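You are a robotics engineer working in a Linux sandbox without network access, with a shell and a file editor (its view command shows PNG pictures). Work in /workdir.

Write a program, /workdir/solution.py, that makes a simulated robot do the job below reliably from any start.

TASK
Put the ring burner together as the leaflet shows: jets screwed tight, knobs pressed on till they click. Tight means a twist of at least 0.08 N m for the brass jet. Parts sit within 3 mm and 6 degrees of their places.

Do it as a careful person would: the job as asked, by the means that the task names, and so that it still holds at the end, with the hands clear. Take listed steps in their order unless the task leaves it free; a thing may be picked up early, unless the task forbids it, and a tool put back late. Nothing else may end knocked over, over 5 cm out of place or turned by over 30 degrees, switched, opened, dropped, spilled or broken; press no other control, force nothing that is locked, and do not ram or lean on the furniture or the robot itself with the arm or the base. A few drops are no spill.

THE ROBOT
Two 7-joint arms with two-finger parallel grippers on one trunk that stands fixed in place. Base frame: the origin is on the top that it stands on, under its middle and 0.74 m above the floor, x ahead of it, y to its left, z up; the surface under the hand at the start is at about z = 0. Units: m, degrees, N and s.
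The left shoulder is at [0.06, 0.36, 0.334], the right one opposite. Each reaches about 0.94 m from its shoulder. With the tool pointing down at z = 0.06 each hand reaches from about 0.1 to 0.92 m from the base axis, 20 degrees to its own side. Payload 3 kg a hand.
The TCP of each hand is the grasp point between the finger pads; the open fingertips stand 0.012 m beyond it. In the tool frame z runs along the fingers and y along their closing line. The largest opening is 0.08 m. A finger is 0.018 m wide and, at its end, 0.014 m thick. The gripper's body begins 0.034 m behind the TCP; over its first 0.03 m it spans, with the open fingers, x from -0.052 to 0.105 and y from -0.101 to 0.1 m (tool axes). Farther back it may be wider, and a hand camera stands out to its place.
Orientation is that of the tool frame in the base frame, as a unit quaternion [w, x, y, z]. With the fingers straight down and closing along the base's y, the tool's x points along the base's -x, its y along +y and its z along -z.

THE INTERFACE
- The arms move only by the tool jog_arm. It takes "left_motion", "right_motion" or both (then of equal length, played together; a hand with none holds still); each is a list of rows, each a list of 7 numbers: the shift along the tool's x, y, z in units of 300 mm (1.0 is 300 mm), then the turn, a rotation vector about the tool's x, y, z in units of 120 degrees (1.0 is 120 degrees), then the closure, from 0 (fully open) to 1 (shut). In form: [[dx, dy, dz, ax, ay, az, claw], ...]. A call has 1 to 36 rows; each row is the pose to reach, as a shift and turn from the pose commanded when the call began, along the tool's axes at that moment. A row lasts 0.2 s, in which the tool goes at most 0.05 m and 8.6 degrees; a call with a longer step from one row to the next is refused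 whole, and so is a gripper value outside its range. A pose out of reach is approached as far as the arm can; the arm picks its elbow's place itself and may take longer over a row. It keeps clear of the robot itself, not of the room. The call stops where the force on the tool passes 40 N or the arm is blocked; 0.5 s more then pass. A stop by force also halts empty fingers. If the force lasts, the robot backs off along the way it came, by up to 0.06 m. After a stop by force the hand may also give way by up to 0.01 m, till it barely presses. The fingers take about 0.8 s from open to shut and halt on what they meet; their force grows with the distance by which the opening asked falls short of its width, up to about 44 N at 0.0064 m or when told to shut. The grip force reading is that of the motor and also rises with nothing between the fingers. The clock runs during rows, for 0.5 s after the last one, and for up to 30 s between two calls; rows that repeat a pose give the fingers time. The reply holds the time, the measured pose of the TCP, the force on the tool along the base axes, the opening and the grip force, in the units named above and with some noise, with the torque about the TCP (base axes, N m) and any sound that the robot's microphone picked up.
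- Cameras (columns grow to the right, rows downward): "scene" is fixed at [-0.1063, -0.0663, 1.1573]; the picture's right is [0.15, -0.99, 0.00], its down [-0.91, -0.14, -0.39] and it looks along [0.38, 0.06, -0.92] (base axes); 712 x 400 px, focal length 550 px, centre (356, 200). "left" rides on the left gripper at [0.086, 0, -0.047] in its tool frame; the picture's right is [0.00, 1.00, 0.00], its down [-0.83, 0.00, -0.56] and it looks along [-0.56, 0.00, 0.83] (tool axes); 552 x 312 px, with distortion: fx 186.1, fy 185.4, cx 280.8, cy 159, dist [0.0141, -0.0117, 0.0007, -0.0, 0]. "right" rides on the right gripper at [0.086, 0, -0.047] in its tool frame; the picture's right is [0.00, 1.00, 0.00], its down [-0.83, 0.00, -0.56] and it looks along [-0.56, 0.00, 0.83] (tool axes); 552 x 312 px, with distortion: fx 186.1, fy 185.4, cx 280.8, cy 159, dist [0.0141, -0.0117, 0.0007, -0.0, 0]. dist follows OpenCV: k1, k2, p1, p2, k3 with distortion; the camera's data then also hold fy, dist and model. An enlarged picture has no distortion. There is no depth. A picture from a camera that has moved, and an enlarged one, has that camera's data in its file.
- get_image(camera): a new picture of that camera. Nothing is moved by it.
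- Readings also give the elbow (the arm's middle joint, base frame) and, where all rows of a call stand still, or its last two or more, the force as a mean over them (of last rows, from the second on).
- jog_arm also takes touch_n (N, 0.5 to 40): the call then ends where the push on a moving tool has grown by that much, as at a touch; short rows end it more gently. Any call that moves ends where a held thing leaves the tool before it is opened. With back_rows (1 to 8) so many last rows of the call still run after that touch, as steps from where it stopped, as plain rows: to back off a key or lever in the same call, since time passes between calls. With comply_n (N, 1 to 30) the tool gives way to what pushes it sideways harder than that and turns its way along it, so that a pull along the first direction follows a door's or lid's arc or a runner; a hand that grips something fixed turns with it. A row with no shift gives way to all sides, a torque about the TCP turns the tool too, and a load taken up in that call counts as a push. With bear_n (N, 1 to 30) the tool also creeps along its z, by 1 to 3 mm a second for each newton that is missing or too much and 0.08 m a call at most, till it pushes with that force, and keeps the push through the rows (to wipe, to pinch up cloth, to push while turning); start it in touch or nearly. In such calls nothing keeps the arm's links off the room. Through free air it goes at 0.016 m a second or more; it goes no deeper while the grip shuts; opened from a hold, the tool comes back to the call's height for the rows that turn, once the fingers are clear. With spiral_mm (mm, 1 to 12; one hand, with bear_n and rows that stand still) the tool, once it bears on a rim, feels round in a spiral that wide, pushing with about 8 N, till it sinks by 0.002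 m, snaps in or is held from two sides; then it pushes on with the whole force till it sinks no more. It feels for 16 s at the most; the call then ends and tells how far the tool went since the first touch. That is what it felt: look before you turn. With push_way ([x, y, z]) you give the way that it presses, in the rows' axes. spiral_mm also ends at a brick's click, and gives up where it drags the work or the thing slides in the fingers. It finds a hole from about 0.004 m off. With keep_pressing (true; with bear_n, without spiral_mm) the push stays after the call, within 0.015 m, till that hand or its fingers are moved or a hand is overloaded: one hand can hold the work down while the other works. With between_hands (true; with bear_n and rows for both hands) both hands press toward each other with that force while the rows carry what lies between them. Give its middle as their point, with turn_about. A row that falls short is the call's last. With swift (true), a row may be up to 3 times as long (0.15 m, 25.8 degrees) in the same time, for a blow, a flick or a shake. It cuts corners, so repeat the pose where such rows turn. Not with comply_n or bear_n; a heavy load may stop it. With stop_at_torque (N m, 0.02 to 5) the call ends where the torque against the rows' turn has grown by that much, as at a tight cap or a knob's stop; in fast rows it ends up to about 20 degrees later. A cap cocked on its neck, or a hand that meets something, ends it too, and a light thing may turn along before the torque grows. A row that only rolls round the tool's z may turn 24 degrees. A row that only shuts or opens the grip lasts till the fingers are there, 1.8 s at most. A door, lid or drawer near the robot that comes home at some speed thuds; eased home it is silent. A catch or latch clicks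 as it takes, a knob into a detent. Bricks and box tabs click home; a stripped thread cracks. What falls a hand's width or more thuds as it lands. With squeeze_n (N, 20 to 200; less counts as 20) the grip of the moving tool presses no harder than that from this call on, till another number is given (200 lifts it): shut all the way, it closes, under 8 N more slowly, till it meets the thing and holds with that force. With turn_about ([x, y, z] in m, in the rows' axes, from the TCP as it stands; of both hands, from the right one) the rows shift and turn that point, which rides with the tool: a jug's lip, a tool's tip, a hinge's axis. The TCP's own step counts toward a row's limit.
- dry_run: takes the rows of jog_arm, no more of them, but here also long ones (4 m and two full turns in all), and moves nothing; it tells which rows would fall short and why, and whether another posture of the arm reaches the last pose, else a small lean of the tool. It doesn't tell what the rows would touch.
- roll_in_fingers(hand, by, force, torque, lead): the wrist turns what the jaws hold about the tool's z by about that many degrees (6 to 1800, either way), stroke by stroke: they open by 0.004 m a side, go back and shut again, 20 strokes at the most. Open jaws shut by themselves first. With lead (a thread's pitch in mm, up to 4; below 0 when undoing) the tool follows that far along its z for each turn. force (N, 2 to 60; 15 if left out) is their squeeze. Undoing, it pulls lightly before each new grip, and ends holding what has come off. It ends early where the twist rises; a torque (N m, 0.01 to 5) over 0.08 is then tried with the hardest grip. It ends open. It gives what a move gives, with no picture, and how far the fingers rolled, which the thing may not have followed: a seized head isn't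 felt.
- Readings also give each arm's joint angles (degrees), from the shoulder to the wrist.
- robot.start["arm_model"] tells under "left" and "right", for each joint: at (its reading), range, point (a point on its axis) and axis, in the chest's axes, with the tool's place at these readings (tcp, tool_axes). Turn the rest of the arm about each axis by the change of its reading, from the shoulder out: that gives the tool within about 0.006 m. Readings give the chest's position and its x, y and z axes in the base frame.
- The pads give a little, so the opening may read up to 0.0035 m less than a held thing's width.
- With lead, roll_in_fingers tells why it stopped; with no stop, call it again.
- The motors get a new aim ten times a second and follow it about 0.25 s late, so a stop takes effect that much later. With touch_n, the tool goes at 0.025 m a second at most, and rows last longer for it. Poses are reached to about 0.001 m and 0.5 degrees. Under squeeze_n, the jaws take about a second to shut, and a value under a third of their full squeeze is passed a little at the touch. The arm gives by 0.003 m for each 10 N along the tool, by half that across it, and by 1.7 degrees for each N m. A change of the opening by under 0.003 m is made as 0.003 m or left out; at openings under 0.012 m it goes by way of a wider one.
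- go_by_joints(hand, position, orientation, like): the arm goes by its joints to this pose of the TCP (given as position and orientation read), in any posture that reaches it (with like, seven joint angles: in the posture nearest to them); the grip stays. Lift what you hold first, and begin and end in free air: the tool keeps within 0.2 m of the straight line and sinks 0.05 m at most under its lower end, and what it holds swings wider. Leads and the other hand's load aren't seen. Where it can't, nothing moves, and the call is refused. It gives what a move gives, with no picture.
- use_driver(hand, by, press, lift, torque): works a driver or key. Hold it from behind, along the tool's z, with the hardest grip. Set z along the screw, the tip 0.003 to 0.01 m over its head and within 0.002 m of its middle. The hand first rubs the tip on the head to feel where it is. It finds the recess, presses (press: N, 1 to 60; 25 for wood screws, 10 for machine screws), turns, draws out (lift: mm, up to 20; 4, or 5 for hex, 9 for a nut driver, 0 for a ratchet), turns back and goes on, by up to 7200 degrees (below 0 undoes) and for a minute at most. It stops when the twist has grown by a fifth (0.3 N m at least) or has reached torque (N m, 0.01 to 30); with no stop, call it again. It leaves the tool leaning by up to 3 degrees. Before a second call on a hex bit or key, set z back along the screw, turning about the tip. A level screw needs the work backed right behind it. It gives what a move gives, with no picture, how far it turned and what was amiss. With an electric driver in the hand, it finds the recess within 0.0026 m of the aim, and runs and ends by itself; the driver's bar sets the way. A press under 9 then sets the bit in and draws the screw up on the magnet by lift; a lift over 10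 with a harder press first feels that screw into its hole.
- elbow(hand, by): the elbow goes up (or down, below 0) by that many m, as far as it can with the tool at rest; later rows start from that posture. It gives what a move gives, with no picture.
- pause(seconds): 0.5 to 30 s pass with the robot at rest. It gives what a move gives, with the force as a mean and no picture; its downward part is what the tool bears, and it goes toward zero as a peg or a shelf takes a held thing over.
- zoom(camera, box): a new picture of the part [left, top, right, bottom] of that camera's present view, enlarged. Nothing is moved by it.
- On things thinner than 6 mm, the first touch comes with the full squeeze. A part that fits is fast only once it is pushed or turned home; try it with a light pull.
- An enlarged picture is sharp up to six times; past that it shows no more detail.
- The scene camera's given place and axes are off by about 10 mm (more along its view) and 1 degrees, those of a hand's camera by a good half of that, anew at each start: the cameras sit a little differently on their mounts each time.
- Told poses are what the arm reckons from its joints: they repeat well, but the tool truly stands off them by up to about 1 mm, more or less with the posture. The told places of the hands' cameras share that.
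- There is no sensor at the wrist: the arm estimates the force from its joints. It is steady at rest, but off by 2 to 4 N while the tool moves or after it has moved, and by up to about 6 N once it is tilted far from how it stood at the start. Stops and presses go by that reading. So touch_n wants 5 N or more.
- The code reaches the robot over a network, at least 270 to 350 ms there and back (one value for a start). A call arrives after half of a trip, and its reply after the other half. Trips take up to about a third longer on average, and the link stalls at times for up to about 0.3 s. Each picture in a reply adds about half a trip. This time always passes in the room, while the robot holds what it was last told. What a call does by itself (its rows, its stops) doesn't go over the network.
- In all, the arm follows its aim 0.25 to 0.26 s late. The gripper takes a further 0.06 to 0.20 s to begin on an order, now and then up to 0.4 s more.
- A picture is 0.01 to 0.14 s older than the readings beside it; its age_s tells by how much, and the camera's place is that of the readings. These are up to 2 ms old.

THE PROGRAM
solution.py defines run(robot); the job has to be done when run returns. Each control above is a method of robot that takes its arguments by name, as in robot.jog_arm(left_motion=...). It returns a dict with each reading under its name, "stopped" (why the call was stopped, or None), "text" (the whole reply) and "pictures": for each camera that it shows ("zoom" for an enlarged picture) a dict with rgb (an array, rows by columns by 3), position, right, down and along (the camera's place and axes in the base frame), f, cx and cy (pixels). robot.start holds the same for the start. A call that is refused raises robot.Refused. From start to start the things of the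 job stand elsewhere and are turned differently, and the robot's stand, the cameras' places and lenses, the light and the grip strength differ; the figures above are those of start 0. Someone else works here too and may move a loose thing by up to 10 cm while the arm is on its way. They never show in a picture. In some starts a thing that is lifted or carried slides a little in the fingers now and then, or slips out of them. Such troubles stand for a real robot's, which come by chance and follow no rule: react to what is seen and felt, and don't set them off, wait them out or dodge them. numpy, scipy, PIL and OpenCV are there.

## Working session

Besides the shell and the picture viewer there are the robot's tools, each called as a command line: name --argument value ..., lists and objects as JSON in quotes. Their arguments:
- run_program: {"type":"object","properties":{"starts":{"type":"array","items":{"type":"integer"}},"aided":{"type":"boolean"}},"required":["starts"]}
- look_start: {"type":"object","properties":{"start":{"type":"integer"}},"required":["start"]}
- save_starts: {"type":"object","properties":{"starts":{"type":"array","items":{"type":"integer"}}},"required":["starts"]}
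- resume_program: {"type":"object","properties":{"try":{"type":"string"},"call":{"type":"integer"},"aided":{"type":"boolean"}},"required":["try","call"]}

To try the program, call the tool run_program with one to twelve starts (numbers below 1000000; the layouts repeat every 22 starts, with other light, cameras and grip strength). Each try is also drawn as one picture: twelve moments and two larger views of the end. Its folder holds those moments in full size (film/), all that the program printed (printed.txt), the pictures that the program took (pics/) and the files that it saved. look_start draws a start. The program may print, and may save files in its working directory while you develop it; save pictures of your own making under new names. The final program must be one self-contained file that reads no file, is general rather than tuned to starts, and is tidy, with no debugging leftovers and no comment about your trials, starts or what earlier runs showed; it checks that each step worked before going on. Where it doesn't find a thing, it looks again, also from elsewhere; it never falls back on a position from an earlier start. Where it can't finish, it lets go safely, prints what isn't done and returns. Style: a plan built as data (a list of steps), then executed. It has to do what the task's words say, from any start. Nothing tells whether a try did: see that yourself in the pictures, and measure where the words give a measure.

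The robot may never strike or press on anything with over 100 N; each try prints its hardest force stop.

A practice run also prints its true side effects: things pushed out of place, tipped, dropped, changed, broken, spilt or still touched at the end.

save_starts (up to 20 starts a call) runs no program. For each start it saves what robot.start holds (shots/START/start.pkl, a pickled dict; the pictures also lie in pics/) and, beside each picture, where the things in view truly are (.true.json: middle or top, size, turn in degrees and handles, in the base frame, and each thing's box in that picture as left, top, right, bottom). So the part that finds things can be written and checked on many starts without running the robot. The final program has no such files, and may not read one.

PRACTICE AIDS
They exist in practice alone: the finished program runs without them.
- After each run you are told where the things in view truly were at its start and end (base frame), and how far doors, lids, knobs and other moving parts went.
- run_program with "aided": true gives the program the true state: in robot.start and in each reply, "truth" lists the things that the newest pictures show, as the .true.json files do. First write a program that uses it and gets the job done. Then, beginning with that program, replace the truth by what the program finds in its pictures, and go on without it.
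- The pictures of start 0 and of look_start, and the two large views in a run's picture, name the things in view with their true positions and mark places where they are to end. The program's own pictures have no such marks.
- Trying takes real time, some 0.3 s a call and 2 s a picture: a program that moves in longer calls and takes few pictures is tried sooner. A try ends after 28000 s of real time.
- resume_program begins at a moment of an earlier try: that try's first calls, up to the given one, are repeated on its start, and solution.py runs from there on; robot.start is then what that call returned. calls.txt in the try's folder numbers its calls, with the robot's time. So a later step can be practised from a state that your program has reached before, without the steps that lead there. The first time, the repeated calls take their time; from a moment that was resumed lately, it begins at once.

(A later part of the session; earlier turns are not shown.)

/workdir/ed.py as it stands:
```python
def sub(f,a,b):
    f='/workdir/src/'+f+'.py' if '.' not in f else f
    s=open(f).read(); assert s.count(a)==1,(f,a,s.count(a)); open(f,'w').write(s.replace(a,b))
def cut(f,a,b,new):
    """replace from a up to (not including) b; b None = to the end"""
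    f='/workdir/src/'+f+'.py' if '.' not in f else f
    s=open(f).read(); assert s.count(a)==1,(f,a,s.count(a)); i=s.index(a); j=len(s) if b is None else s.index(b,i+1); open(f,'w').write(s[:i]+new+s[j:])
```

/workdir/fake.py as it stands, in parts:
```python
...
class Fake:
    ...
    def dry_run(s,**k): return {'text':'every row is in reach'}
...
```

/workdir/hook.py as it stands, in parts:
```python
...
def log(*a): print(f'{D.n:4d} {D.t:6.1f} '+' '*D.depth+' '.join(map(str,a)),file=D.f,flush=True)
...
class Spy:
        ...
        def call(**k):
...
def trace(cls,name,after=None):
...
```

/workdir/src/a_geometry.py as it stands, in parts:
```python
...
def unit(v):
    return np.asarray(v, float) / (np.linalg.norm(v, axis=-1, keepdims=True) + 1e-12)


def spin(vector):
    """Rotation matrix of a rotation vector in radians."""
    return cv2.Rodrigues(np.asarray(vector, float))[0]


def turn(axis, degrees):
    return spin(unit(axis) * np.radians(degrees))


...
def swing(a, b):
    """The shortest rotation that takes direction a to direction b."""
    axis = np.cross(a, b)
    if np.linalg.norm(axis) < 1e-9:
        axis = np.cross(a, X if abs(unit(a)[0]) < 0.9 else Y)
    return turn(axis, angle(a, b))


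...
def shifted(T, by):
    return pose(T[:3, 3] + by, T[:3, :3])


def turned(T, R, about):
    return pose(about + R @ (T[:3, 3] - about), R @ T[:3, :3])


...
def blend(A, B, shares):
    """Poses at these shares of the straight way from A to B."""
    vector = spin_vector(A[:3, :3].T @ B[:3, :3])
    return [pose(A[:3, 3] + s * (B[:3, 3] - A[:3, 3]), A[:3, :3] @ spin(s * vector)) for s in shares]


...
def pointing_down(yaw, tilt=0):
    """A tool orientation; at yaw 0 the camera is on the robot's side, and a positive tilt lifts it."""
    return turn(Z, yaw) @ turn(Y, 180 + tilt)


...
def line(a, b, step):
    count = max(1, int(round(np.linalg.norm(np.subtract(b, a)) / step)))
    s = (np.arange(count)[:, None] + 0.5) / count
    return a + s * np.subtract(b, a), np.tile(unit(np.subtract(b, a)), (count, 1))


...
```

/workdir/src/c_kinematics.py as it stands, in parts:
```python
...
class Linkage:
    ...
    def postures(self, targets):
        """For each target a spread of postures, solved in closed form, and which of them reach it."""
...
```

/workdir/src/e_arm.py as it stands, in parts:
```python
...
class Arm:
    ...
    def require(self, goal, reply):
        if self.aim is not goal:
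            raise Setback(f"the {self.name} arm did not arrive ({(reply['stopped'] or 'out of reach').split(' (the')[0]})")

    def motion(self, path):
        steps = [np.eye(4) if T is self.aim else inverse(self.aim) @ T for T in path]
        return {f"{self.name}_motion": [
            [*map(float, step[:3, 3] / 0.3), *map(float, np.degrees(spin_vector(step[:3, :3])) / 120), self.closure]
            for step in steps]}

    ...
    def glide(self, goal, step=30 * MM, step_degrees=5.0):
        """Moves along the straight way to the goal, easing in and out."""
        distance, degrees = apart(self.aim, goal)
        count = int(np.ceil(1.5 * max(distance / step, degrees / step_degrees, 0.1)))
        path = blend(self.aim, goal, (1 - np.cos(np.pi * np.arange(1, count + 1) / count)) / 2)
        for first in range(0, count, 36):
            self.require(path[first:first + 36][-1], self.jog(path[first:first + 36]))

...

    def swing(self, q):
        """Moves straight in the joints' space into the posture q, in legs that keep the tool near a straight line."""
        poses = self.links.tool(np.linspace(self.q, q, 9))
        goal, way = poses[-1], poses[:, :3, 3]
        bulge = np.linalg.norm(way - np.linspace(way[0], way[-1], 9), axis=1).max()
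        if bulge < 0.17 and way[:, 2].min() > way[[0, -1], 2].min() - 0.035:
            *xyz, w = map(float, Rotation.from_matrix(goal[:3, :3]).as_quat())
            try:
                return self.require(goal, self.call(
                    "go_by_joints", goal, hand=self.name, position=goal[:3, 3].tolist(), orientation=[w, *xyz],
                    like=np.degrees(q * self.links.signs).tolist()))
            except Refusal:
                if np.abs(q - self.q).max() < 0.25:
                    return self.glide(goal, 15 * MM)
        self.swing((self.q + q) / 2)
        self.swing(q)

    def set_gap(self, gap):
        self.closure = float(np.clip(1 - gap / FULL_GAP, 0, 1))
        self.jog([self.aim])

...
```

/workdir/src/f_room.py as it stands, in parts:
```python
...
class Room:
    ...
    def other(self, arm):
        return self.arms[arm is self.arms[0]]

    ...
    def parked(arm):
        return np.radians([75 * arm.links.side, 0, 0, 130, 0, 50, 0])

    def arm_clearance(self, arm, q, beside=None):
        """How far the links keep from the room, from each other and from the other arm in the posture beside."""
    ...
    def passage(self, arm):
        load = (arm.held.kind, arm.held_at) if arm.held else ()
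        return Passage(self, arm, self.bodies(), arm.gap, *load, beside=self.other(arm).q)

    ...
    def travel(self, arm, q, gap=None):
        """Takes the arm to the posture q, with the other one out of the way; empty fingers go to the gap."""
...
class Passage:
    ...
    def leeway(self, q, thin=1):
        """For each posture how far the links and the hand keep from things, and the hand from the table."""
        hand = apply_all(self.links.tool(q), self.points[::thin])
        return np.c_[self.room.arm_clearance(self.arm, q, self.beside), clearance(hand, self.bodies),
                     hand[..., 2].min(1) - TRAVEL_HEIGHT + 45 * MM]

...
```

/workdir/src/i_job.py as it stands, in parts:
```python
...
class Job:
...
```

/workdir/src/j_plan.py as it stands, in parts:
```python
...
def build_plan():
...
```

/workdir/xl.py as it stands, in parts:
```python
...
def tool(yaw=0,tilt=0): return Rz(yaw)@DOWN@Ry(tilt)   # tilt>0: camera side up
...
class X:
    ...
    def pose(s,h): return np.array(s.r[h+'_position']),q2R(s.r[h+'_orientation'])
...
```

```bash
cd /workdir; cat src/d_vision.py; cat hook.py mk.py dev.py ed.py lg
```

```text
# ---------------------------------------------------------------- pictures

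HUES = {"red": (-20, 9), "copper": (9, 30), "brass": (30, 60)}
MARGIN = 32
GRID = 1.5 * MM


def square(count):
    """All whole steps in a plane up to that many each way."""
    return np.indices((2 * count + 1,) * 2).reshape(2, -1).T - count


def blurred(image, sigma):
    return cv2.GaussianBlur(image, (0, 0), sigma)


class View:
    """A picture of a hand camera, reduced to its edges and its colours."""

    def __init__(self, picture, arm):
        axes = Rotation.from_matrix(np.c_[picture["right"], picture["down"], picture["along"]]).as_matrix()
        self.told, self.arm, self.gap = pose(picture["position"], axes), arm, arm.gap
        self.tool = self.told @ inverse(CAMERA)
        self.focus, self.centre = picture["f"], np.array([picture["cx"], picture["cy"]]) - 0.5
        self.size = np.array(picture["rgb"].shape[1::-1])
        self.hand = [(FINGER, self.tool @ T) for T in finger_places(arm.gap)] + [(PALM, self.tool)]
        self.balls = arm.links.balls(arm.q)[UPPER_BALLS]
        image = blurred(picture["rgb"].astype(np.float32), 1.0)
        self.find_edges(2.2 * image - 1.2 * image.mean(2, keepdims=True))
        self.find_colours(image)
        self.fields = {}

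    def find_edges(self, image):
        across, down = (cv2.Sobel(image, -1, dx, 1 - dx, scale=1 / 8) for dx in (1, 0))
        xx, xy, yy = ((a * b).mean(2) for a, b in ((across, across), (across, down), (down, down)))
        slope = np.sqrt((xx + yy + np.hypot(xx - yy, 2 * xy)) / 2)
        heading = np.arctan2(blurred(2 * xy, 1.0), blurred(xx - yy, 1.0)) / 2
        rows, columns = np.indices(slope.shape, np.float32)
        before, after, far_before, far_after = (
            cv2.remap(slope, columns + step * np.cos(heading), rows + step * np.sin(heading), cv2.INTER_LINEAR,
                      borderMode=cv2.BORDER_REPLICATE) for step in (-1, 1, -3, 3))
        light = np.sqrt(image.mean(2) + 10)
        sharpness = (slope - np.minimum(far_before, far_after)) / light
        grain = np.median(slope / light) + 0.01
        weight = np.clip((sharpness / grain - 1.5) / 4, 0, 1)
        ridge = (slope > before) & (slope >= after) & (weight > 0)
        ridge[:3] = ridge[-3:] = ridge[:, :3] = ridge[:, -3:] = False
        self.headings, self.weights = heading[ridge], weight[ridge]
        offset = (before - after)[ridge] / (2 * (before + after - 2 * slope)[ridge])
        self.edgels = np.c_[columns[ridge] + offset * np.cos(self.headings), rows[ridge] + offset * np.sin(self.headings)]

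    def find_colours(self, image):
        hue, saturation, value = cv2.split(cv2.cvtColor(image, cv2.COLOR_RGB2HSV))
        hue = (hue + 180) % 360 - 180
        vivid = (saturation > 0.42) & (saturation * value > 14)
        self.colours = {name: vivid & (hue >= low) & (hue < high) for name, (low, high) in HUES.items()}
        self.colours["grey"] = ~vivid
        around = cv2.morphologyEx(value, cv2.MORPH_CLOSE, np.ones((51, 51), np.uint8))
        self.colours["black"] = ~vivid & (value < 0.5 * around)

    @property
    def camera(self):
        return self.told @ self.arm.mount

    @property
    def eye(self):
        return self.camera[:3, 3]

    def project(self, points):
        seen = apply(inverse(self.camera), points)
        return self.centre + self.focus * seen[..., :2] / np.maximum(seen[..., 2:], 5 * MM)

    def cast(self, pixels, height):
        """The points at that height which the pixels show."""
        rays = np.insert((pixels - self.centre) / self.focus, 2, 1, axis=-1) @ self.camera[:3, :3].T
        return self.eye + rays * (height - self.eye[2]) / np.minimum(rays[..., 2:], -0.05)

    def scale(self, point):
        """Pixels for each metre at the point."""
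        return self.focus / np.linalg.norm(point - self.eye)

    def holds(self, points, border=4):
        pixels = self.project(points)
        return np.all((pixels >= border) & (pixels < self.size - border), axis=-1)

    def sees(self, points, bodies):
        """Which points are in the picture and not behind the bodies or the robot."""
        seen = self.holds(points)
        way, far = unit(points - self.eye), np.linalg.norm(points - self.eye, axis=1)
        along = np.clip(way @ (self.balls - self.eye).T, 0, far[:, None])
        misses = np.linalg.norm(self.eye + along[..., None] * way[:, None] - self.balls, axis=2)
        seen &= (misses > BALL_RADIUS[UPPER_BALLS]).all(1)
        for shape, T in self.hand + list(bodies):
            back = inverse(T)
            seen[seen] = ~shape.hides(apply(back, points[seen]), apply(back, self.eye))
        return seen

    def outline(self, shape, T, bodies):
        """Points and tangents, in the shape's frame, of those of its edges that this picture can show."""
        thin = max(1, int(2.5 / (shape.step * self.scale(apply(T, shape.middle)))))
        points, tangents = shape.edges(apply(inverse(T), self.eye), thin)
        seen = self.sees(apply(T, points), bodies)
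        return points[seen], tangents[seen]

    def draw(self, T, points, tangents):
        """Pixels, normals' headings and foreshortening of a shape's edge points."""
        points, tangents = apply(T, points), tangents @ T[:3, :3].T
        pixels = self.project(points)
        way = self.project(points + 0.1 * MM * tangents) - pixels
        along = np.sum(tangents * unit(points - self.eye), axis=1)
        return pixels, np.arctan2(-way[:, 0], way[:, 1]), np.sqrt(np.maximum(1 - along ** 2, 0))

    def field(self, cell):
        """The edges on a grid of that many pixels, as complex numbers with their doubled heading."""
        if cell not in self.fields:
            grid = np.zeros((*self.size[::-1], 2), np.float32)
            columns, rows = np.round(self.edgels).astype(int).T
            grid[rows, columns] = self.weights[:, None] * np.c_[np.cos(2 * self.headings), np.sin(2 * self.headings)]
            sigma = 0.3 + 0.6 * cell
            grid = (2.7 * sigma * blurred(grid, sigma))[::cell, ::cell] @ np.array([1, 1j], np.complex64)
            self.fields[cell] = np.pad(grid / np.maximum(1, np.abs(grid)), 2 * MARGIN)
        return self.fields[cell]

    def answers(self, pixels, headings, lengths, cell, shifts):
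        """For each shift on the grid, how many of the edge points the picture bears out."""
        field = self.field(cell)
        at = np.clip(np.round(pixels / cell).astype(int) + 2 * MARGIN, MARGIN, np.array(field.shape[::-1]) - MARGIN - 1)
        strides = np.array([1, field.shape[1]])
        found = field.ravel()[at @ strides + (shifts @ strides)[:, None]]
        return (found @ (lengths * np.exp(-2j * headings)).astype(np.complex64)).real

    def matches(self, shape, T, outline, reach):
        """Pairs the picture's edges with a shape's: the outline's index, the error in pixels, the weight, the slope."""
        pixels, headings, _ = self.draw(T, *outline)
        points, scale = apply(T, outline[0]), self.scale(apply(T, shape.middle))
        reach, spacing = max(reach * scale, 1.3), max(shape.step * scale, 2.5)
        near = np.all((self.edgels > pixels.min(0) - reach) & (self.edgels < pixels.max(0) + reach), axis=1)
        edgels, found = self.edgels[near], self.headings[near]
        lever = 1.2 * np.hypot(reach, spacing)
        tree = cKDTree(np.c_[pixels, lever * np.cos(2 * headings), lever * np.sin(2 * headings)])
        index = tree.query(np.c_[edgels, lever * np.cos(2 * found), lever * np.sin(2 * found)], 4)[1]
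        normals = np.c_[np.cos(headings), np.sin(headings)]
        offsets = edgels[:, None] - pixels[index]
        errors = np.sum(offsets * normals[index], axis=2)
        aside = np.maximum(np.sum(offsets ** 2, axis=2) - errors ** 2, 0) / spacing ** 2
        misfit = (errors / reach) ** 2 + aside ** 2 + (2 * np.sin(found[:, None] - headings[index])) ** 2
        best = np.arange(len(index)), misfit.argmin(1)
        weights = self.weights[near] * np.maximum(1 - misfit[best], 0) ** 2 / (2 + 20 * (0.1 * MM * scale) ** 2)
        slopes = np.stack([np.sum((self.project(points + 1e-5 * way) - pixels) * normals, axis=1) / 1e-5
                           for way in np.eye(3)], -1)
        return index[best], errors[best], weights, slopes[index[best]]

    def covered(self, shape, T):
        """The pixels on or close to the shape."""
        pixels = np.indices(self.size[::-1] // 4)[::-1].reshape(2, -1).T * 4 + 1.5
        hit = shape.hides(apply(inverse(T), self.cast(pixels, -20 * MM)), apply(inverse(T), self.eye))
        hit = cv2.dilate(hit.reshape(self.size[::-1] // 4).astype(np.uint8), np.ones((3, 3)))
        return cv2.resize(hit, tuple(map(int, self.size)), interpolation=cv2.INTER_NEAREST) > 0

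    def explain(self, shape, T, colours=()):
        """Takes out what a known body accounts for: its edges, and all that has its colours within its outline."""
        pixels, headings, _ = self.draw(T, *shape.edges(apply(inverse(T), self.eye)))
        reach = max(2.0, 0.8 * shape.step * self.scale(apply(T, shape.middle)))
        known = cKDTree(np.c_[pixels, reach * np.cos(2 * headings), reach * np.sin(2 * headings)])
        keep = known.query(np.c_[self.edgels, reach * np.cos(2 * self.headings), reach * np.sin(2 * self.headings)],
                           distance_upper_bound=reach)[0] > reach
        covered = self.covered(shape, T) if colours else None
        for name in colours:
            own = cv2.dilate(self.colours[name].astype(np.uint8), np.ones((3, 3))) & covered
            keep &= own[tuple(np.round(self.edgels).astype(int).T[::-1])] == 0
            self.colours[name] = self.colours[name] & ~covered
        self.edgels, self.headings, self.weights = self.edgels[keep], self.headings[keep], self.weights[keep]
        self.fields = {}

    def hints(self, colour):
        """For each pixel, how many pixels away something of that colour is."""
        mask = self.colours[colour].astype(np.uint8)
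        if colour == "grey":
            edges = np.zeros(mask.shape, np.float32)
            edges[tuple(np.round(self.edgels).astype(int).T[::-1])] = self.weights ** 2
            scale = MM * self.scale(self.cast(self.centre, 0))
            mask &= blurred(edges, 6 * scale) * scale > 0.04
        return cv2.distanceTransform(1 - cv2.morphologyEx(mask, cv2.MORPH_OPEN, np.ones((4, 4))), cv2.DIST_L2, 3)


def slide(shape, T, views, reach):
    """The level shift of a pose within reach that the views bear out best, and its score."""
    middle, count = apply(T, shape.middle), 0
    shifts = np.insert(square(int(reach / GRID) + 1) * GRID, 2, 0, axis=1)
    scores = np.zeros(len(shifts))
    for view in views:
        cell = max(1, int(round(GRID * view.scale(middle))))
        pixels, headings, lengths = view.draw(T, *shape.sketch(apply(inverse(T), view.eye)))
        steps = np.clip(np.round((view.project(middle + shifts) - view.project(middle)) / cell), -MARGIN, MARGIN)
        scores += view.answers(pixels, headings, lengths, cell, steps.astype(int))
        count += lengths.sum()
    return shifted(T, shifts[scores.argmax()]), scores.max() / np.sqrt(count)


def certainty(shift, degrees, axes=np.eye(3)):
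    """The information matrix of a pose known to so many mm and degrees along and about the axes."""
    spread = np.r_[np.broadcast_to(shift, 3) * MM, np.radians(np.broadcast_to(degrees, 3))]
    frame = np.kron(np.eye(2), axes)
    return frame @ np.diag(spread ** -2.0) @ frame.T


def offset(shape, T, origin):
    """The step, as shift of the middle and turn, from the pose origin to T."""
    return np.r_[apply(T, shape.middle) - apply(origin, shape.middle), spin_vector(T[:3, :3] @ origin[:3, :3].T)]


def fit(shape, T, views, prior, bodies=(), expected=None, reaches=(3, 1.6, 0.9, 0.5)):
    """Draws a pose onto the views' edges while the prior holds it to the expected one; also gives its information."""
    expected, drawn_at = T if expected is None else expected, None
    for reach in reaches:
        for _ in range(6):
            if drawn_at is None or apart(T, drawn_at)[0] > 3 * MM or apart(T, drawn_at)[1] > 4:
                outlines, drawn_at = [(view, view.outline(shape, T, bodies)) for view in views], T
            H, g = prior.copy(), -prior @ offset(shape, T, expected)
            for view, outline in outlines:
                if len(outline[0]) > 12:
                    index, errors, weights, slopes = view.matches(shape, T, outline, reach * MM)
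                    J = np.c_[slopes, np.cross((outline[0][index] - shape.middle) @ T[:3, :3].T, slopes)]
                    H, g = H + J.T @ (J * weights[:, None]), g + J.T @ (weights * errors)
            step = 1.3 * np.linalg.solve(H, g)
            T = shifted(turned(T, spin(step[3:]), apply(T, shape.middle)), step[:3])
            if np.linalg.norm(step[:3]) + shape.radius * np.linalg.norm(step[3:]) < 0.08 * reach * MM:
                break
    return T, H


def agreement(shape, T, views, bodies=(), colour=None):
    """The share of a shape's edge points that the views bear out, their number, and how often it is taken in."""
    hits = total = cover = 0.0
    for view in views:
        points, tangents = shape.edges(apply(inverse(T), view.eye), thin=2)
        seen = view.sees(apply(T, points), bodies)
        if seen.sum() > 5:
            cell = max(1, int(round(0.45 * MM * view.scale(apply(T, shape.middle)))))
            pixels, headings, lengths = view.draw(T, points[seen], tangents[seen])
            borne_out = view.answers(pixels, headings, lengths, cell, square(1)).max()
            hits += borne_out * (tint(shape, T, view, bodies, colour) if colour else 1)
            total += lengths.sum()
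            cover += seen.mean()
    return hits / max(total, 1), total, cover


def tint(shape, T, view, bodies, colour):
    """The share of the shape's visible surface that has the colour."""
    points = shape.skin()[::max(1, len(shape.skin()) // 150)]
    points = apply(T, points[~shape.hides(points, apply(inverse(T), view.eye))])
    columns, rows = np.round(view.project(points[view.sees(points, bodies)])).astype(int).T
    return min(1.0, view.colours[colour][rows, columns].mean() / 0.65) if len(rows) else 1.0


def calibrate(arm, views, frame_at):
    """Sets the arm's camera mount from several views of the frame, and gives the frame's pose."""

    def unpack(x):
        return pose(x[:3], spin(x[3:6])), pose((*x[6:8], BOARD_TOP), spin(x[8] * Z))

    def residuals(x, sightings):
        mount, frame = unpack(x)
        return np.concatenate([W @ offset(FRAME, told @ mount @ T, frame) for told, T, W in sightings]
                              + [x[:3] / (8 * MM), x[3:6] / 0.015])

    for reach, depths in (30, range(-24, 25, 4)), (6, (0,)), (2, (0,)):
        sightings = []
        for view in views:
            T = max((slide(FRAME, shifted(frame_at, depth * MM * Z), [view], reach * MM) for depth in depths),
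                    key=lambda found: found[1])[0]
            T, H = fit(FRAME, T, [view], certainty(10, (1, 1, 3)), reaches=(6, 4, 2.5, 1.5, 0.9, 0.5))
            if agreement(FRAME, T, [view])[0] > 0.3:
                spread = np.linalg.inv(H) + np.linalg.inv(certainty(0.4, 0.06))
                sightings.append((view.told, inverse(view.camera) @ T, np.linalg.cholesky(np.linalg.inv(spread)).T))
        if len(sightings) < 3:
            raise Setback(f"the {arm.name} camera did not make out the frame")
        start = np.r_[np.zeros(6), frame_at[:2, 3], spin_vector(frame_at[:3, :3])[2]]
        arm.mount, frame_at = unpack(least_squares(residuals, start, args=(sightings,), x_scale=MM,
                                                   loss="soft_l1", f_scale=2).x)
    return frame_at
# ---- dev hook (not part of the final program)
import base64, pickle, time, traceback, zlib
DEV = pickle.loads(zlib.decompress(base64.b85decode(DEVDATA)))
NAMES={'mixing tube':'tube','copper air collar':'collar','burner ring':'burner ring','centre burner cup':'cup','brass flame ring':'flame ring','brass flame cap':'flame cap','pan support':'pan support','brass jet':'jet'}
class D: n=0; t=0; truth=[]; views=[]; depth=0; f=open('log.txt','w'); job=None; cpu=time.process_time()
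def log(*a): print(f'{D.n:4d} {D.t:6.1f} '+' '*D.depth+' '.join(map(str,a)),file=D.f,flush=True)
def f3(v): return '('+' '.join(f'{x*1000:.1f}' for x in v)+')'
def fT(T): return 'None' if T is None else f3(T[:3,3])+f' t{angle(T[:3,2],Z):.1f}'
class Spy:
    def __init__(s,r): s.r=r; s.start=r.start; s.Refused=r.Refused
    def __getattr__(s,name):
        def call(**k):
            D.n+=1
            try: rep=getattr(s.r,name)(**k)
            except s.Refused as e: log('REFUSED',name,e); raise
            D.t=rep.get('time',D.t)
            if rep.get('truth'): D.truth=rep['truth']
            if name not in('zoom','dry_run'):
                h=k.get('hand') or ('left' if 'left_motion' in k else 'right')
                opt={a:(np.round(b,2).tolist() if a=='push_way' else b) for a,b in k.items() if a not in('left_motion','right_motion','hand','position','orientation','like')}
                w,*xyz=rep[h+'_orientation']; R=Rotation.from_quat([*xyz,w]).as_matrix()
                extra=[l for l in rep['text'].split('\n') if not any(l.startswith(p) for p in("head pan","left joints","right joints",'left_','right_','time','chest','truth'))]
                log('.',name[:4],h[0],len(k.get(h+'_motion',[])) or '',opt or '',f3(rep[h+'_position']),f't{angle(R[:,2],-Z):.0f}','F',np.round(rep[h+'_contact_force']).astype(int).tolist(),f"g{rep[h+'_finger_gap']*1000:.1f}",'q'+','.join(str(round(x)) for x in rep[h+'_joint angles']) if name=='go_by_joints' else '',rep['stopped'] or '',' '.join(extra)[:400])
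            return rep
        return call
def versus(kind,T):
    tt=[x for x in D.truth if isinstance(x,dict) and NAMES.get(x['name'])==kind.name]
    if T is None or not tt: return ''
    m=apply(T,kind.shape.middle); b=min(tt,key=lambda x:np.linalg.norm(m-x['centre']))
    return f"err {f3(m-b['centre'])} true tilt {b['tilt']}" if np.linalg.norm(m-b['centre'])<0.04 else 'no truth near'
def note(tag,arm,kind,T):
    D.views.append(dict(n=D.n,tag=tag,hand=arm.name,T=arm.T,q=arm.q,gap=arm.gap,mount=arm.mount,kind=kind.name,pose=T,frame=D.job.room.frame,board=D.job.room.board,held=arm.held and (arm.held.kind.name,arm.held_at),
        things=[(t.kind.name,t.T,t.fitted) for t in D.job.room.things],holders=list(D.job.room.holders),oq=D.job.room.other(arm).q,truth=D.truth))
    pickle.dump(D.views,open('views.pkl','wb'))
def trace(cls,name,after=None):
    raw=cls.__dict__[name]; fn=getattr(cls,name)
    def w(*a,**k):
        log('>',name,*[x.name for x in a if isinstance(x,Step)]); D.depth+=1; r=None; t=time.process_time()
        try: r=fn(*a,**k); return r
        except Setback as e: log('! '+str(e)); raise
        finally:
            D.depth-=1
            if after:
                try: after(r,*a[1:])
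                except Exception as e: log('hook',repr(e))
            if time.process_time()-t>8: log('< cpu',name,round(time.process_time()-t))
    setattr(cls,name,w)
def a_spot(r,arm,th): log('= spot',r,fT(th.T),versus(th.kind,th.T)); note('spot',arm,th.kind,th.T)
def a_held(r,arm): T=arm.T@arm.held_at; log('= held',f3(arm.held_at[:3,3]),np.degrees(arm.held_at[:3,2]).round(1),versus(arm.held.kind,T)); note('held',arm,arm.held.kind,T)
def a_seat(r,arm,step): log('= seat off',f3(r[:3,3]-(D.job.room.frame@step.seat)[:3,3])); note('seat',arm,step.kind,r)
def a_check(r,arm,step,th): log('= check',th.T is not None and f3(th.T[:3,3]-(D.job.room.frame@step.seat)[:3,3]),fT(th.T),versus(th.kind,th.T)); note('check',arm,th.kind,th.T)
def a_plan(r,*a): log('= plan',*((r[0].arm.name,f'cost {r[0].cost:.1f} final',f3(r[0].final[:3,3]),f'tilt {np.degrees(np.arcsin(r[0].final[2,0])):.0f} gap {r[0].gap*1000:.0f}') if r and r[0] else ['none']))
for n,a in dict(take_stock=None,spot=a_spot,measure_held=a_held,measure_seat=a_seat,grasp=None,let_go=None,set_down=None,bring=None,lower=None,check=a_check,fit_part=None).items(): trace(Job,n,a)
trace(Job,'taking',a_plan)
real_run=run
def run(robot):
    t0=time.time(); key=tuple(np.round(robot.start['left_position'],3))+tuple(np.round(robot.start['right_position'],3)); c=DEV.get(key); spy=Spy(robot); init=Job.__init__; carry=Job.carry_out
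    def new_init(s,*a):
        init(s,*a); D.job=s
        if c and CACHE:
            for arm in s.room.arms: arm.mount=c['mount'][arm.name]
            s.room.board=s.room.frame=c['frame']
            for name,Ts in c['found'].items():
                for T in Ts:
                    s.room.things.append(Thing(KINDS[name],T))
                    if name=='pan support': s.room.holders.append(resting(HOLDER,swing(T[:3,2],Z)@T[:3,:3],np.r_[T[:2,3],BOARD_TOP]))
    def new_carry(s,step):
        if c and c['s'] in ONLY and not any(w in step.name for w in ONLY[c['s']]): return
        if time.time()-t0>LIMIT: raise Setback('dev time limit')
        try: carry(s,step)
        except Setback as e:
            if not GO_ON: raise
            print('GIVEN UP',step.name,e)
    Job.__init__=new_init; Job.carry_out=new_carry
    try: real_run(spy)
    except Exception: print(traceback.format_exc()[-900:]); log(traceback.format_exc())
    print(f'real {time.time()-t0:.0f} cpu {time.process_time()-D.cpu:.0f} sim {D.t:.0f} calls {D.n}')
"""python mk.py 'python settings' : builds solution.py with the dev hook"""
import sys,pickle,zlib,base64,numpy as np,dev,os
dev.load(globals(),'a')
if not os.path.exists('data/keys.pkl'):
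    K={}
    for s in range(22):
        st=pickle.load(open(f'data/survey{s}.pkl','rb'))['start']; K[s]=tuple(np.round(st['left_position'],3))+tuple(np.round(st['right_position'],3))
    pickle.dump(K,open('data/keys.pkl','wb'))
K=pickle.load(open('data/keys.pkl','rb')); assert len(set(K.values()))==22; C={}
for s in range(22):
    m={h:pickle.load(open(f'data/mount{s}{h}.pkl','rb')) for h in('left','right')}
    C[K[s]]=dict(s=s,mount={h:m[h][0] for h in m},frame=blend(m['left'][1],m['right'][1],[.5])[0],found=pickle.load(open(f'data/found{s}.pkl','rb')))
s=dev.source()+f"\n\nDEVDATA={base64.b85encode(zlib.compress(pickle.dumps(C)))!r}\nCACHE=True; GO_ON=True; ONLY={{}}; LIMIT=3000\n"+open('hook.py').read()+'\n'+'\n'.join(sys.argv[1:])+'\n'
compile(s,'solution.py','exec'); open('solution.py','w').write(s); print('built',len(s))
"""dev helpers: load modules into one namespace; python dev.py [extra files] builds solution.py"""
import glob,pickle,sys,time,json
def source(upto='z'):
    return '\n\n'.join(open(f).read().rstrip('\n')+'\n' for f in sorted(glob.glob('/workdir/src/*.py')) if f.split('/')[-1][0]<=upto)
def load(g,upto='z'):
    for f in sorted(glob.glob('/workdir/src/*.py')):
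        if f.split('/')[-1][0]<=upto: exec(compile(open(f).read(),f,'exec'),g)
    g['np'].set_printoptions(precision=4,suppress=True,linewidth=200)
def montage(out,ims,cols):
    import numpy as np,cv2
    H=max(i.shape[0] for i in ims);W=max(i.shape[1] for i in ims)
    M=np.zeros(((len(ims)+cols-1)//cols*H,cols*W,3),np.uint8)
    for k,i in enumerate(ims): M[k//cols*H:k//cols*H+i.shape[0],k%cols*W:k%cols*W+i.shape[1]]=i
    cv2.imwrite(out,M[:,:,::-1])
if __name__=='__main__':
    s=source()+''.join('\n\n'+open(f).read() for f in sys.argv[1:])
    compile(s,'solution.py','exec'); open('/workdir/solution.py','w').write(s); print(len(s.splitlines()),'lines')
def sub(f,a,b):
    f='/workdir/src/'+f+'.py' if '.' not in f else f
    s=open(f).read(); assert s.count(a)==1,(f,a,s.count(a)); open(f,'w').write(s.replace(a,b))
def cut(f,a,b,new):
    """replace from a up to (not including) b; b None = to the end"""
    f='/workdir/src/'+f+'.py' if '.' not in f else f
    s=open(f).read(); assert s.count(a)==1,(f,a,s.count(a)); i=s.index(a); j=len(s) if b is None else s.index(b,i+1); open(f,'w').write(s[:i]+new+s[j:])
#!/bin/bash
# lg run start from to : compact log
awk -v a=${3:-0} -v b=${4:-99999} '$1>=a && $1<=b' runs/$1_start$2/log.txt | sed 's/ *\(left\|right\) joints allow[^]]*\]//; s/(the readings are from after the stop); the commanded pose is now the measured one//; s/stopped (\(left\|right\) hand): //g; s/head pan[^]]*\]//; s/  */ /g; s/^ //' | grep -v '> taking\|> measure\|> spot' | cut -c1-${W:-190}
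```

```bash
cd /workdir; grep -h "would meet\|no way\|blocked" runs/015_start*/log.txt | sed 's/head pan[^]]*\]//; s/  */ /g' | cut -c1-330 | awk 'NR%4==1' | head -24; cat tmp/t16.py
```

```text
 386 994.5 REFUSED go_by_joints it found no way there; nothing moved
 493 1239.9 REFUSED go_by_joints it found no way there; nothing moved
 501 1251.4 . jog_ r 9 (227.8 384.0 187.4) t33 F [0, 0, 3] g54.2 right hand out of reach, approached as far as the arm can: row 2 (row 2: the arm would meet the other arm; short by 0.013 m and 0.0 degrees)
 511 1274.2 REFUSED go_by_joints it found no way there; nothing moved
 525 1323.5 REFUSED go_by_joints it found no way there; nothing moved
 538 1370.8 . jog_ r 2 (224.6 382.2 181.3) t33 F [0, 2, 3] g54.2 right hand out of reach, approached as far as the arm can: row 2 (row 2: the arm would meet the other arm; short by 0.007 m and 1.0 degrees)
 543 1380.9 . jog_ r 2 (223.6 382.1 180.1) t33 F [-1, 0, 3] g54.2 right hand out of reach, approached as far as the arm can: row 1 (row 1: the arm would meet the other arm; short by 0.005 m and 1.0 degrees)
 548 1393.4 . jog_ r 2 (223.6 382.1 180.2) t33 F [-1, 0, 3] g54.2 right hand out of reach, approached as far as the arm can: row 1 (row 1: the arm would meet the other arm; short by 0.006 m and 1.0 degrees)
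 553 1403.2 . jog_ r 2 (223.6 382.1 180.2) t33 F [-1, 0, 3] g54.2 right hand out of reach, approached as far as the arm can: row 1 (row 1: the arm would meet the other arm; short by 0.006 m and 1.0 degrees)
 558 1417.3 . jog_ r 2 (223.6 382.1 180.2) t33 F [-1, 0, 3] g54.2 right hand out of reach, approached as far as the arm can: row 1 (row 1: the arm would meet the other arm; short by 0.006 m and 1.0 degrees)
 563 1428.8 . jog_ r 2 (223.6 382.1 180.1) t33 F [-1, 1, 3] g54.2 right hand out of reach, approached as far as the arm can: row 1 (row 1: the arm would meet the other arm; short by 0.006 m and 1.0 degrees)
 740 1730.0 REFUSED go_by_joints it found no way there; nothing moved
 746 1733.3 REFUSED go_by_joints it found no way there; nothing moved
 752 1736.6 REFUSED go_by_joints it found no way there; nothing moved
 758 1739.8 REFUSED go_by_joints it found no way there; nothing moved
 764 1743.1 REFUSED go_by_joints it found no way there; nothing moved
 770 1746.3 REFUSED go_by_joints it found no way there; nothing moved
 776 1749.6 REFUSED go_by_joints it found no way there; nothing moved
 782 1752.8 REFUSED go_by_joints it found no way there; nothing moved
 788 1756.1 REFUSED go_by_joints it found no way there; nothing moved
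 794 1759.3 REFUSED go_by_joints it found no way there; nothing moved
 800 1762.6 REFUSED go_by_joints it found no way there; nothing moved
 806 1765.8 REFUSED go_by_joints it found no way there; nothing moved
 812 1769.1 REFUSED go_by_joints it found no way there; nothing moved
exec(open('/workdir/vdev.py').read())
def world(s):
    r,arms,V,tr,Fs=calibrated(s,['none']); job=Job(r,build_plan()); room=job.room; room.arms=list(arms.values()); room.board=room.frame=blend(*Fs.values(),[.5])[0]
    for a in room.arms: a.q=Room.parked(a); a.T=a.aim=a.links.tool(a.q)
    for name,Ts in pickle.load(open(f'data/found{s}.pkl','rb')).items():
        for T in Ts:
            room.things.append(Thing(KINDS[name],T))
            if name=='pan support': room.holders.append(resting(HOLDER, swing(T[:3, 2], Z) @ T[:3, :3], np.r_[T[:2, 3], BOARD_TOP]))
    return job,room
def go(room,m,held=None):
    """checks the route; returns number of stops"""
    arm=m.arm; o=room.other(arm); r=''
    if room.passage(o).route(o.q,Room.parked(o)) is None: r='NOPARK'
    o.q=Room.parked(o); st=room.passage(arm).route(arm.q,m.q); r=r or (('VIA' if room.passage(arm).route(arm.q,Room.parked(arm)) and room.passage(arm).route(Room.parked(arm),m.q) else 'NOROUTE') if st is None else max(1,len(st)-1))
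    arm.q=m.q; arm.T=arm.aim=arm.links.tool(m.q); return r
if __name__=='__main__':
  for s in map(int,sys.argv[1:]):
    job,room=world(s); t0=time.time(); out=[]
    for step in job.plan.values():
        t=time.time(); txt=''
        for k in range(5):
            things=job.loose(step.kind); m,th=job.taking(things)
            if m is None:
                o=job.in_the_way(things); txt+=f' BLOCKED at {things[0].T[:3,3].round(3)} t{angle(things[0].T[:3,2],Z):.0f} by {o and o.kind.name}'
                if o is None: th=things[0]; break
                m,th=job.taking([o])
            arm=m.arm; arm.gap=m.gap; r=go(room,m); arm.held,arm.held_at,arm.held_width=th,inverse(m.final)@th.T,m.width; arm.gap=m.width; T0=th.T; th.T=None
            txt+=f' {arm.name[0]}{m.cost:.0f}'+(f'/t{angle(m.final[:3,2],-Z):.0f}' if m.final[2,2]>-.99 else '')+(f' R{r}' if r!=1 else '')
            m2=job.seating(arm) if th.kind is step.kind else None
            if m2: r=go(room,m2); txt+=(f' R{r}' if r!=1 else ''); arm.held=None; break
            p=job.planner(th.kind)
            for aim,forced in [(UPRIGHT, False),(LYING, False), (UPRIGHT, True)]:
                if m2:=p.put_down(arm,arm.held_at,arm.held_width,aim,arm.T[:3,3],forced): break
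            if not m2: txt+=' NOPLACE'; arm.held=None; break
            r=go(room,m2); txt+=f' down{aim}{"!"*forced}'+(f' R{r}' if r!=1 else ''); th.T=come_to_rest(th.kind,m2.final@arm.held_at,aim); arm.held=None
        th.T=job.seat(step); th.fitted=True; job.done[step.name]=th
        out.append(f'{step.kind.name[-7:]}{txt}'+(f' {time.time()-t:.0f}s' if time.time()-t>25 else ''))
    print('==',s,f'{time.time()-t0:.0f}s','|'.join(out),flush=True)
```

```bash
cd /workdir; python - <<'E'
from ed import *
sub('f_room',"np.radians([75 * arm.links.side, 0, 0, 130, 0, 50, 0])","np.radians([65 * arm.links.side, 12, 0, 120, 0, 48, 0])")
cut('e_arm','    def swing(self, q):','    def set_gap(','''    def swing(self, q, halvings=3):
        """Moves straight in the joints' space into the posture q, in legs that keep the tool near a straight line."""
        poses = self.links.tool(np.linspace(self.q, q, 9))
        goal, way = poses[-1], poses[:, :3, 3]
        bulge = np.linalg.norm(way - np.linspace(way[0], way[-1], 9), axis=1).max()
        if bulge < 0.17 and way[:, 2].min() > way[[0, -1], 2].min() - 0.035 or not halvings:
            *xyz, w = map(float, Rotation.from_matrix(goal[:3, :3]).as_quat())
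            try:
                return self.require(goal, self.call(
                    "go_by_joints", goal, hand=self.name, position=goal[:3, 3].tolist(), orientation=[w, *xyz],
                    like=np.degrees(q * self.links.signs).tolist()))
            except Refusal:
                if not halvings:
                    raise
        for stop in (self.q + q) / 2, q:
            self.swing(stop, halvings - 1)

''')
sub('hook.py',"""'q'+','.join(str(round(x)) for x in rep[h+'_joint angles']) if name=='go_by_joints' else ''""","""'q'+','.join(str(round(x)) for x in rep[h+'_joint angles'])+f" off{np.abs(np.subtract(rep[h+'_joint angles'],k['like'])).max():.0f}" if name=='go_by_joints' else ''""")
sub('hook.py',"log('REFUSED',name,e)","log('REFUSED',name,e,np.round(k.get('like',0)).astype(int).tolist())")
E
cat > exp16.py <<'E'
def real_run(robot):
    t0=time.time(); job=Job(robot,build_plan()); room=job.room; rng=np.random.default_rng(int(robot.start['left_position'][0]*1e4)); R=[]
    while time.time()-t0<900:
        arm=room.arms[rng.integers(2)]; o=room.other(arm); mode=rng.choice(['own','own','own','other','other','pole'])
        c={'own':arm.links.shoulder,'other':o.links.shoulder,'pole':np.zeros(3)}[mode]*(1,1,0)
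        for _ in range(60):
            b=rng.uniform(-85,85) if mode!='other' else rng.uniform(-20,90)*arm.links.side
            p=c+turn(Z,b)@X*rng.uniform(.17,.30)+Z*rng.uniform(.13,.17)
            T=pose(p,pointing_down(rng.uniform(0,360),rng.choice([0,0,15,-15,30,-30,45,-45])))
            q,cost=room.postures(arm,T[None])
            if np.isfinite(cost[0]) and room.arm_clearance(arm,q)[0]>.025 and room.passage(arm).leeway(q)[0,1]>.02: break
        else: continue
        try: room.travel(arm,q[0],rng.choice([.03,.05,.08]))
        except Setback as e:
            log('setback',e); R.append(dict(kind='setback',hand=arm.name,q=arm.q,want=q[0],oq=o.q,text=str(e)))
            try: arm.glide(shifted(arm.T,.03*Z+.03*unit((arm.T[:3,3]-c)*(1,1,0))))
            except Setback: pass
            continue
        for k in range(10):
            d=unit(unit((c-arm.T[:3,3])*(1,1,0))*rng.uniform(0,1)+rng.normal(0,.3,3)-Z*rng.uniform(0,1.3))*.18
            if arm.T[2,3]+d[2]<0.005: d[2]=0.005-arm.T[2,3]
            G=shifted(turned(arm.aim,spin(rng.normal(0,.15,3)),arm.aim[:3,3]),d); path=blend(arm.aim,G,np.arange(1,37)/36)
            tr=arm.links.trace(arm.q,path[::4])
            if tr is not None and room.arm_clearance(arm,tr,o.q).min()>.039 and k<8: continue
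            t=time.time(); txt=robot.dry_run(**arm.motion(path))['text']
            R.append(dict(kind='probe',mode=mode,hand=arm.name,q=arm.q,oq=o.q,gap=arm.gap,path=np.array(path),text=txt,dt=time.time()-t))
        pickle.dump(R,open('probes.pkl','wb'))
    print(len(R))
E
python mk.py "$(cat exp16.py)"; cat > mon.sh <<'E'
#!/bin/bash
while true; do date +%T; ps aux --sort=-%cpu | head -6 | awk '{print $1,$3,$4,$10,$11,$12,$13}' | cut -c1-150; sleep 120; done
E
chmod +x mon.sh; (setsid timeout 1500 ./mon.sh > tmp/mon.txt 2>&1 &)
```

```text
built 162868
```

run_program --starts '[1,2,3,7]' --aided true

```text
start 1: the program ran to its end; ended at 1123 s after 999 calls; force stops 0; side effects: none; picture: runs/016_start1/film.png
truly, at the start (base frame, m): burner frame middle [0.362, -0.135, 0.041], turned -90.0 degrees; mixing tube middle [0.154, 0.209, 0.032], turned 74.0 degrees; copper air collar middle [0.259, 0.25, 0.019], turned 86.0 degrees; mixing tube middle [0.22, 0.04, 0.042], turned -83.0 degrees; copper air collar middle [0.126, 0.026, 0.009], turned -132.0 degrees; mixing tube middle [0.235, 0.167, 0.042], turned 172.0 degrees; copper air collar middle [0.148, 0.124, 0.009], turned -68.0 degrees; burner ring middle [0.452, 0.304, 0.019], turned -89.0 degrees; centre burner cup middle [0.305, 0.093, 0.019], turned -94.0 degrees; brass flame ring middle [0.503, -0.501, 0.018], turned -64.0 degrees; brass flame cap middle [0.49, 0.055, 0.019], turned -90.0 degrees; pan support middle [0.27, -0.4, 0.056], turned 0.0 degrees; pan support middle [0.27, -0.448, 0.056], turned 0.0 degrees; pan support middle [0.27, -0.496, 0.056], turned 0.0 degrees; pan support middle [0.27, -0.544, 0.056], turned 0.0 degrees; brass jet middle [0.371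, -0.297, 0.019], turned -124.0 degrees
truly, at the end (base frame, m): burner frame middle [0.362, -0.135, 0.041], turned -90.0 degrees; mixing tube middle [0.154, 0.209, 0.032], turned 74.0 degrees; mixing tube middle [0.22, 0.04, 0.042], turned -83.0 degrees; copper air collar middle [0.126, 0.026, 0.009], turned -132.0 degrees; mixing tube middle [0.235, 0.167, 0.042], turned 172.0 degrees; copper air collar middle [0.148, 0.124, 0.009], turned -68.0 degrees; burner ring middle [0.452, 0.304, 0.019], turned -89.0 degrees; centre burner cup middle [0.305, 0.093, 0.019], turned -94.0 degrees; brass flame ring middle [0.503, -0.501, 0.018], turned -64.0 degrees; brass flame cap middle [0.49, 0.055, 0.019], turned -90.0 degrees; pan support middle [0.27, -0.4, 0.056], turned 0.0 degrees; pan support middle [0.27, -0.448, 0.056], turned 0.0 degrees; pan support middle [0.27, -0.496, 0.056], turned 0.0 degrees; brass jet middle [0.489, -0.292, 0.019], turned -175.0 degrees; red valve knob middle [0.178, -0.32, 0.017], turned 110.0 degrees; red valve knob middle [0.153, -0.123, 0.011], turned 118.0 degrees
597
real 904 cpu 27 sim 1120 calls 999

start 2: the program ran to its end; ended at 1111 s after 970 calls; force stops 0; side effects: none; picture: runs/016_start2/film.png
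truly, at the start (base frame, m): burner frame middle [0.362, -0.235, 0.041], turned -90.0 degrees; mixing tube middle [0.153, 0.111, 0.032], turned -179.0 degrees; copper air collar middle [0.237, 0.219, 0.015], turned 3.0 degrees; mixing tube middle [0.213, 0.0, 0.042], turned -69.0 degrees; copper air collar middle [0.142, 0.005, 0.009], turned -133.0 degrees; mixing tube middle [0.166, -0.077, 0.032], turned 35.0 degrees; copper air collar middle [0.177, -0.247, 0.015], turned -6.0 degrees; burner ring middle [0.495, 0.115, 0.019], turned -2.0 degrees; centre burner cup middle [0.311, -0.049, 0.019], turned -86.0 degrees; brass flame ring middle [0.44, -0.61, 0.018], turned -105.0 degrees; brass flame cap middle [0.49, -0.045, 0.019], turned -90.0 degrees; pan support middle [0.27, -0.5, 0.056], turned 0.0 degrees; pan support middle [0.27, -0.548, 0.056], turned 0.0 degrees; pan support middle [0.27, -0.596, 0.056], turned 0.0 degrees; pan support middle [0.27, -0.644, 0.056], turned 0.0 degrees; brass jet middle [0.39, -0.42, 0.022], turned -90.0 degrees
truly, at the end (base frame, m): burner frame middle [0.362, -0.235, 0.041], turned -90.0 degrees; mixing tube middle [0.153, 0.111, 0.032], turned -179.0 degrees; copper air collar middle [0.237, 0.219, 0.015], turned 3.0 degrees; mixing tube middle [0.213, 0.0, 0.042], turned -69.0 degrees; copper air collar middle [0.142, 0.005, 0.009], turned -133.0 degrees; mixing tube middle [0.166, -0.077, 0.032], turned 35.0 degrees; copper air collar middle [0.177, -0.247, 0.015], turned -6.0 degrees; burner ring middle [0.495, 0.115, 0.019], turned -2.0 degrees; centre burner cup middle [0.311, -0.049, 0.019], turned -86.0 degrees; brass flame ring middle [0.44, -0.61, 0.018], turned -105.0 degrees; brass flame cap middle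 [0.49, -0.045, 0.019], turned -90.0 degrees; pan support middle [0.27, -0.5, 0.056], turned 0.0 degrees; pan support middle [0.27, -0.548, 0.056], turned 0.0 degrees; pan support middle [0.27, -0.596, 0.056], turned 0.0 degrees; pan support middle [0.27, -0.644, 0.056], turned 0.0 degrees; brass jet middle [0.39, -0.42, 0.022], turned -90.0 degrees
575
real 917 cpu 39 sim 1107 calls 970

start 3: the program ran to its end; ended at 1144 s after 977 calls; force stops 0; side effects: none; picture: runs/016_start3/film.png
truly, at the start (base frame, m): burner frame middle [0.362, -0.135, 0.041], turned -90.0 degrees; mixing tube middle [0.301, 0.154, 0.042], turned 97.0 degrees; copper air collar middle [0.134, 0.154, 0.009], turned -112.0 degrees; mixing tube middle [0.129, 0.009, 0.032], turned 120.0 degrees; copper air collar middle [0.32, 0.271, 0.019], turned 98.0 degrees; mixing tube middle [0.142, 0.235, 0.032], turned 33.0 degrees; copper air collar middle [0.218, 0.297, 0.019], turned 81.0 degrees; burner ring middle [0.456, 0.247, 0.019], turned 4.0 degrees; centre burner cup middle [0.295, 0.055, 0.019], turned -90.0 degrees; brass flame ring middle [0.495, -0.545, 0.017], turned 18.0 degrees; brass flame cap middle [0.392, 0.053, 0.019], turned -180.0 degrees; pan support middle [0.27, -0.4, 0.056], turned 0.0 degrees; pan support middle [0.27, -0.448, 0.056], turned 0.0 degrees; pan support middle [0.27, -0.496, 0.056], turned 0.0 degrees; pan support middle [0.27, -0.544, 0.056], turned 0.0 degrees; brass jet middle [0.327, -0.349, 0.018], turned 68.0 degrees
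truly, at the end (base frame, m): burner frame middle [0.362, -0.135, 0.041], turned -90.0 degrees; mixing tube middle [0.301, 0.154, 0.042], turned 97.0 degrees; mixing tube middle [0.129, 0.009, 0.032], turned 120.0 degrees; copper air collar middle [0.32, 0.271, 0.019], turned 98.0 degrees; burner ring middle [0.456, 0.247, 0.019], turned 4.0 degrees; centre burner cup middle [0.295, 0.055, 0.019], turned -90.0 degrees; brass flame ring middle [0.495, -0.545, 0.017], turned 18.0 degrees; brass flame cap middle [0.392, 0.053, 0.019], turned -180.0 degrees; pan support middle [0.27, -0.4, 0.056], turned 0.0 degrees; pan support middle [0.27, -0.448, 0.056], turned 0.0 degrees; pan support middle [0.27, -0.496, 0.056], turned 0.0 degrees; pan support middle [0.27, -0.544, 0.056], turned 0.0 degrees; brass jet middle [0.327, -0.349, 0.018], turned 68.0 degrees; brass jet middle [0.378, -0.358, 0.018], turned -86.0 degrees; brass jet middle [0.481, -0.287, 0.018], turned 162.0 degrees; red valve knob middle [0.157, -0.088, 0.011], turned 143.0 degrees
593
real 923 cpu 30 sim 1140 calls 977

start 7: the program ran to its end; ended at 1082 s after 950 calls; force stops 0; side effects: none; picture: runs/016_start7/film.png
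truly, at the start (base frame, m): burner frame middle [0.362, -0.135, 0.041], turned -90.0 degrees; mixing tube middle [0.298, 0.26, 0.042], turned -90.0 degrees; copper air collar middle [0.202, 0.298, 0.017], turned 131.0 degrees; mixing tube middle [0.297, 0.033, 0.042], turned 8.0 degrees; copper air collar middle [0.261, 0.154, 0.019], turned 42.0 degrees; mixing tube middle [0.134, 0.166, 0.032], turned -117.0 degrees; copper air collar middle [0.129, -0.071, 0.009], turned -111.0 degrees; burner ring middle [0.48, 0.202, 0.019], turned 93.0 degrees; centre burner cup middle [0.142, 0.077, 0.009], turned 106.0 degrees; brass flame ring middle [0.417, -0.573, 0.018], turned -172.0 degrees; brass flame cap middle [0.429, 0.056, 0.019], turned 159.0 degrees; pan support middle [0.27, -0.4, 0.056], turned 0.0 degrees; pan support middle [0.27, -0.448, 0.056], turned 0.0 degrees; pan support middle [0.27, -0.496, 0.056], turned 0.0 degrees; pan support middle [0.27, -0.544, 0.056], turned 0.0 degrees; brass jet middle [0.489, -0.36, 0.018], turned -154.0 degrees
truly, at the end (base frame, m): burner frame middle [0.362, -0.135, 0.041], turned -90.0 degrees; mixing tube middle [0.298, 0.26, 0.042], turned -90.0 degrees; copper air collar middle [0.202, 0.298, 0.017], turned 131.0 degrees; mixing tube middle [0.297, 0.033, 0.042], turned 8.0 degrees; copper air collar middle [0.261, 0.154, 0.019], turned 42.0 degrees; mixing tube middle [0.134, 0.166, 0.032], turned -117.0 degrees; copper air collar middle [0.129, -0.071, 0.009], turned -111.0 degrees; burner ring middle [0.48, 0.202, 0.019], turned 93.0 degrees; centre burner cup middle [0.142, 0.077, 0.009], turned 106.0 degrees; brass flame ring middle [0.417, -0.573, 0.018], turned -172.0 degrees; brass flame cap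 middle [0.429, 0.056, 0.019], turned 159.0 degrees; pan support middle [0.27, -0.4, 0.056], turned 0.0 degrees; pan support middle [0.27, -0.448, 0.056], turned 0.0 degrees; pan support middle [0.27, -0.496, 0.056], turned 0.0 degrees; pan support middle [0.27, -0.544, 0.056], turned 0.0 degrees; brass jet middle [0.489, -0.36, 0.018], turned -154.0 degrees
597
real 903 cpu 30 sim 1079 calls 950
```

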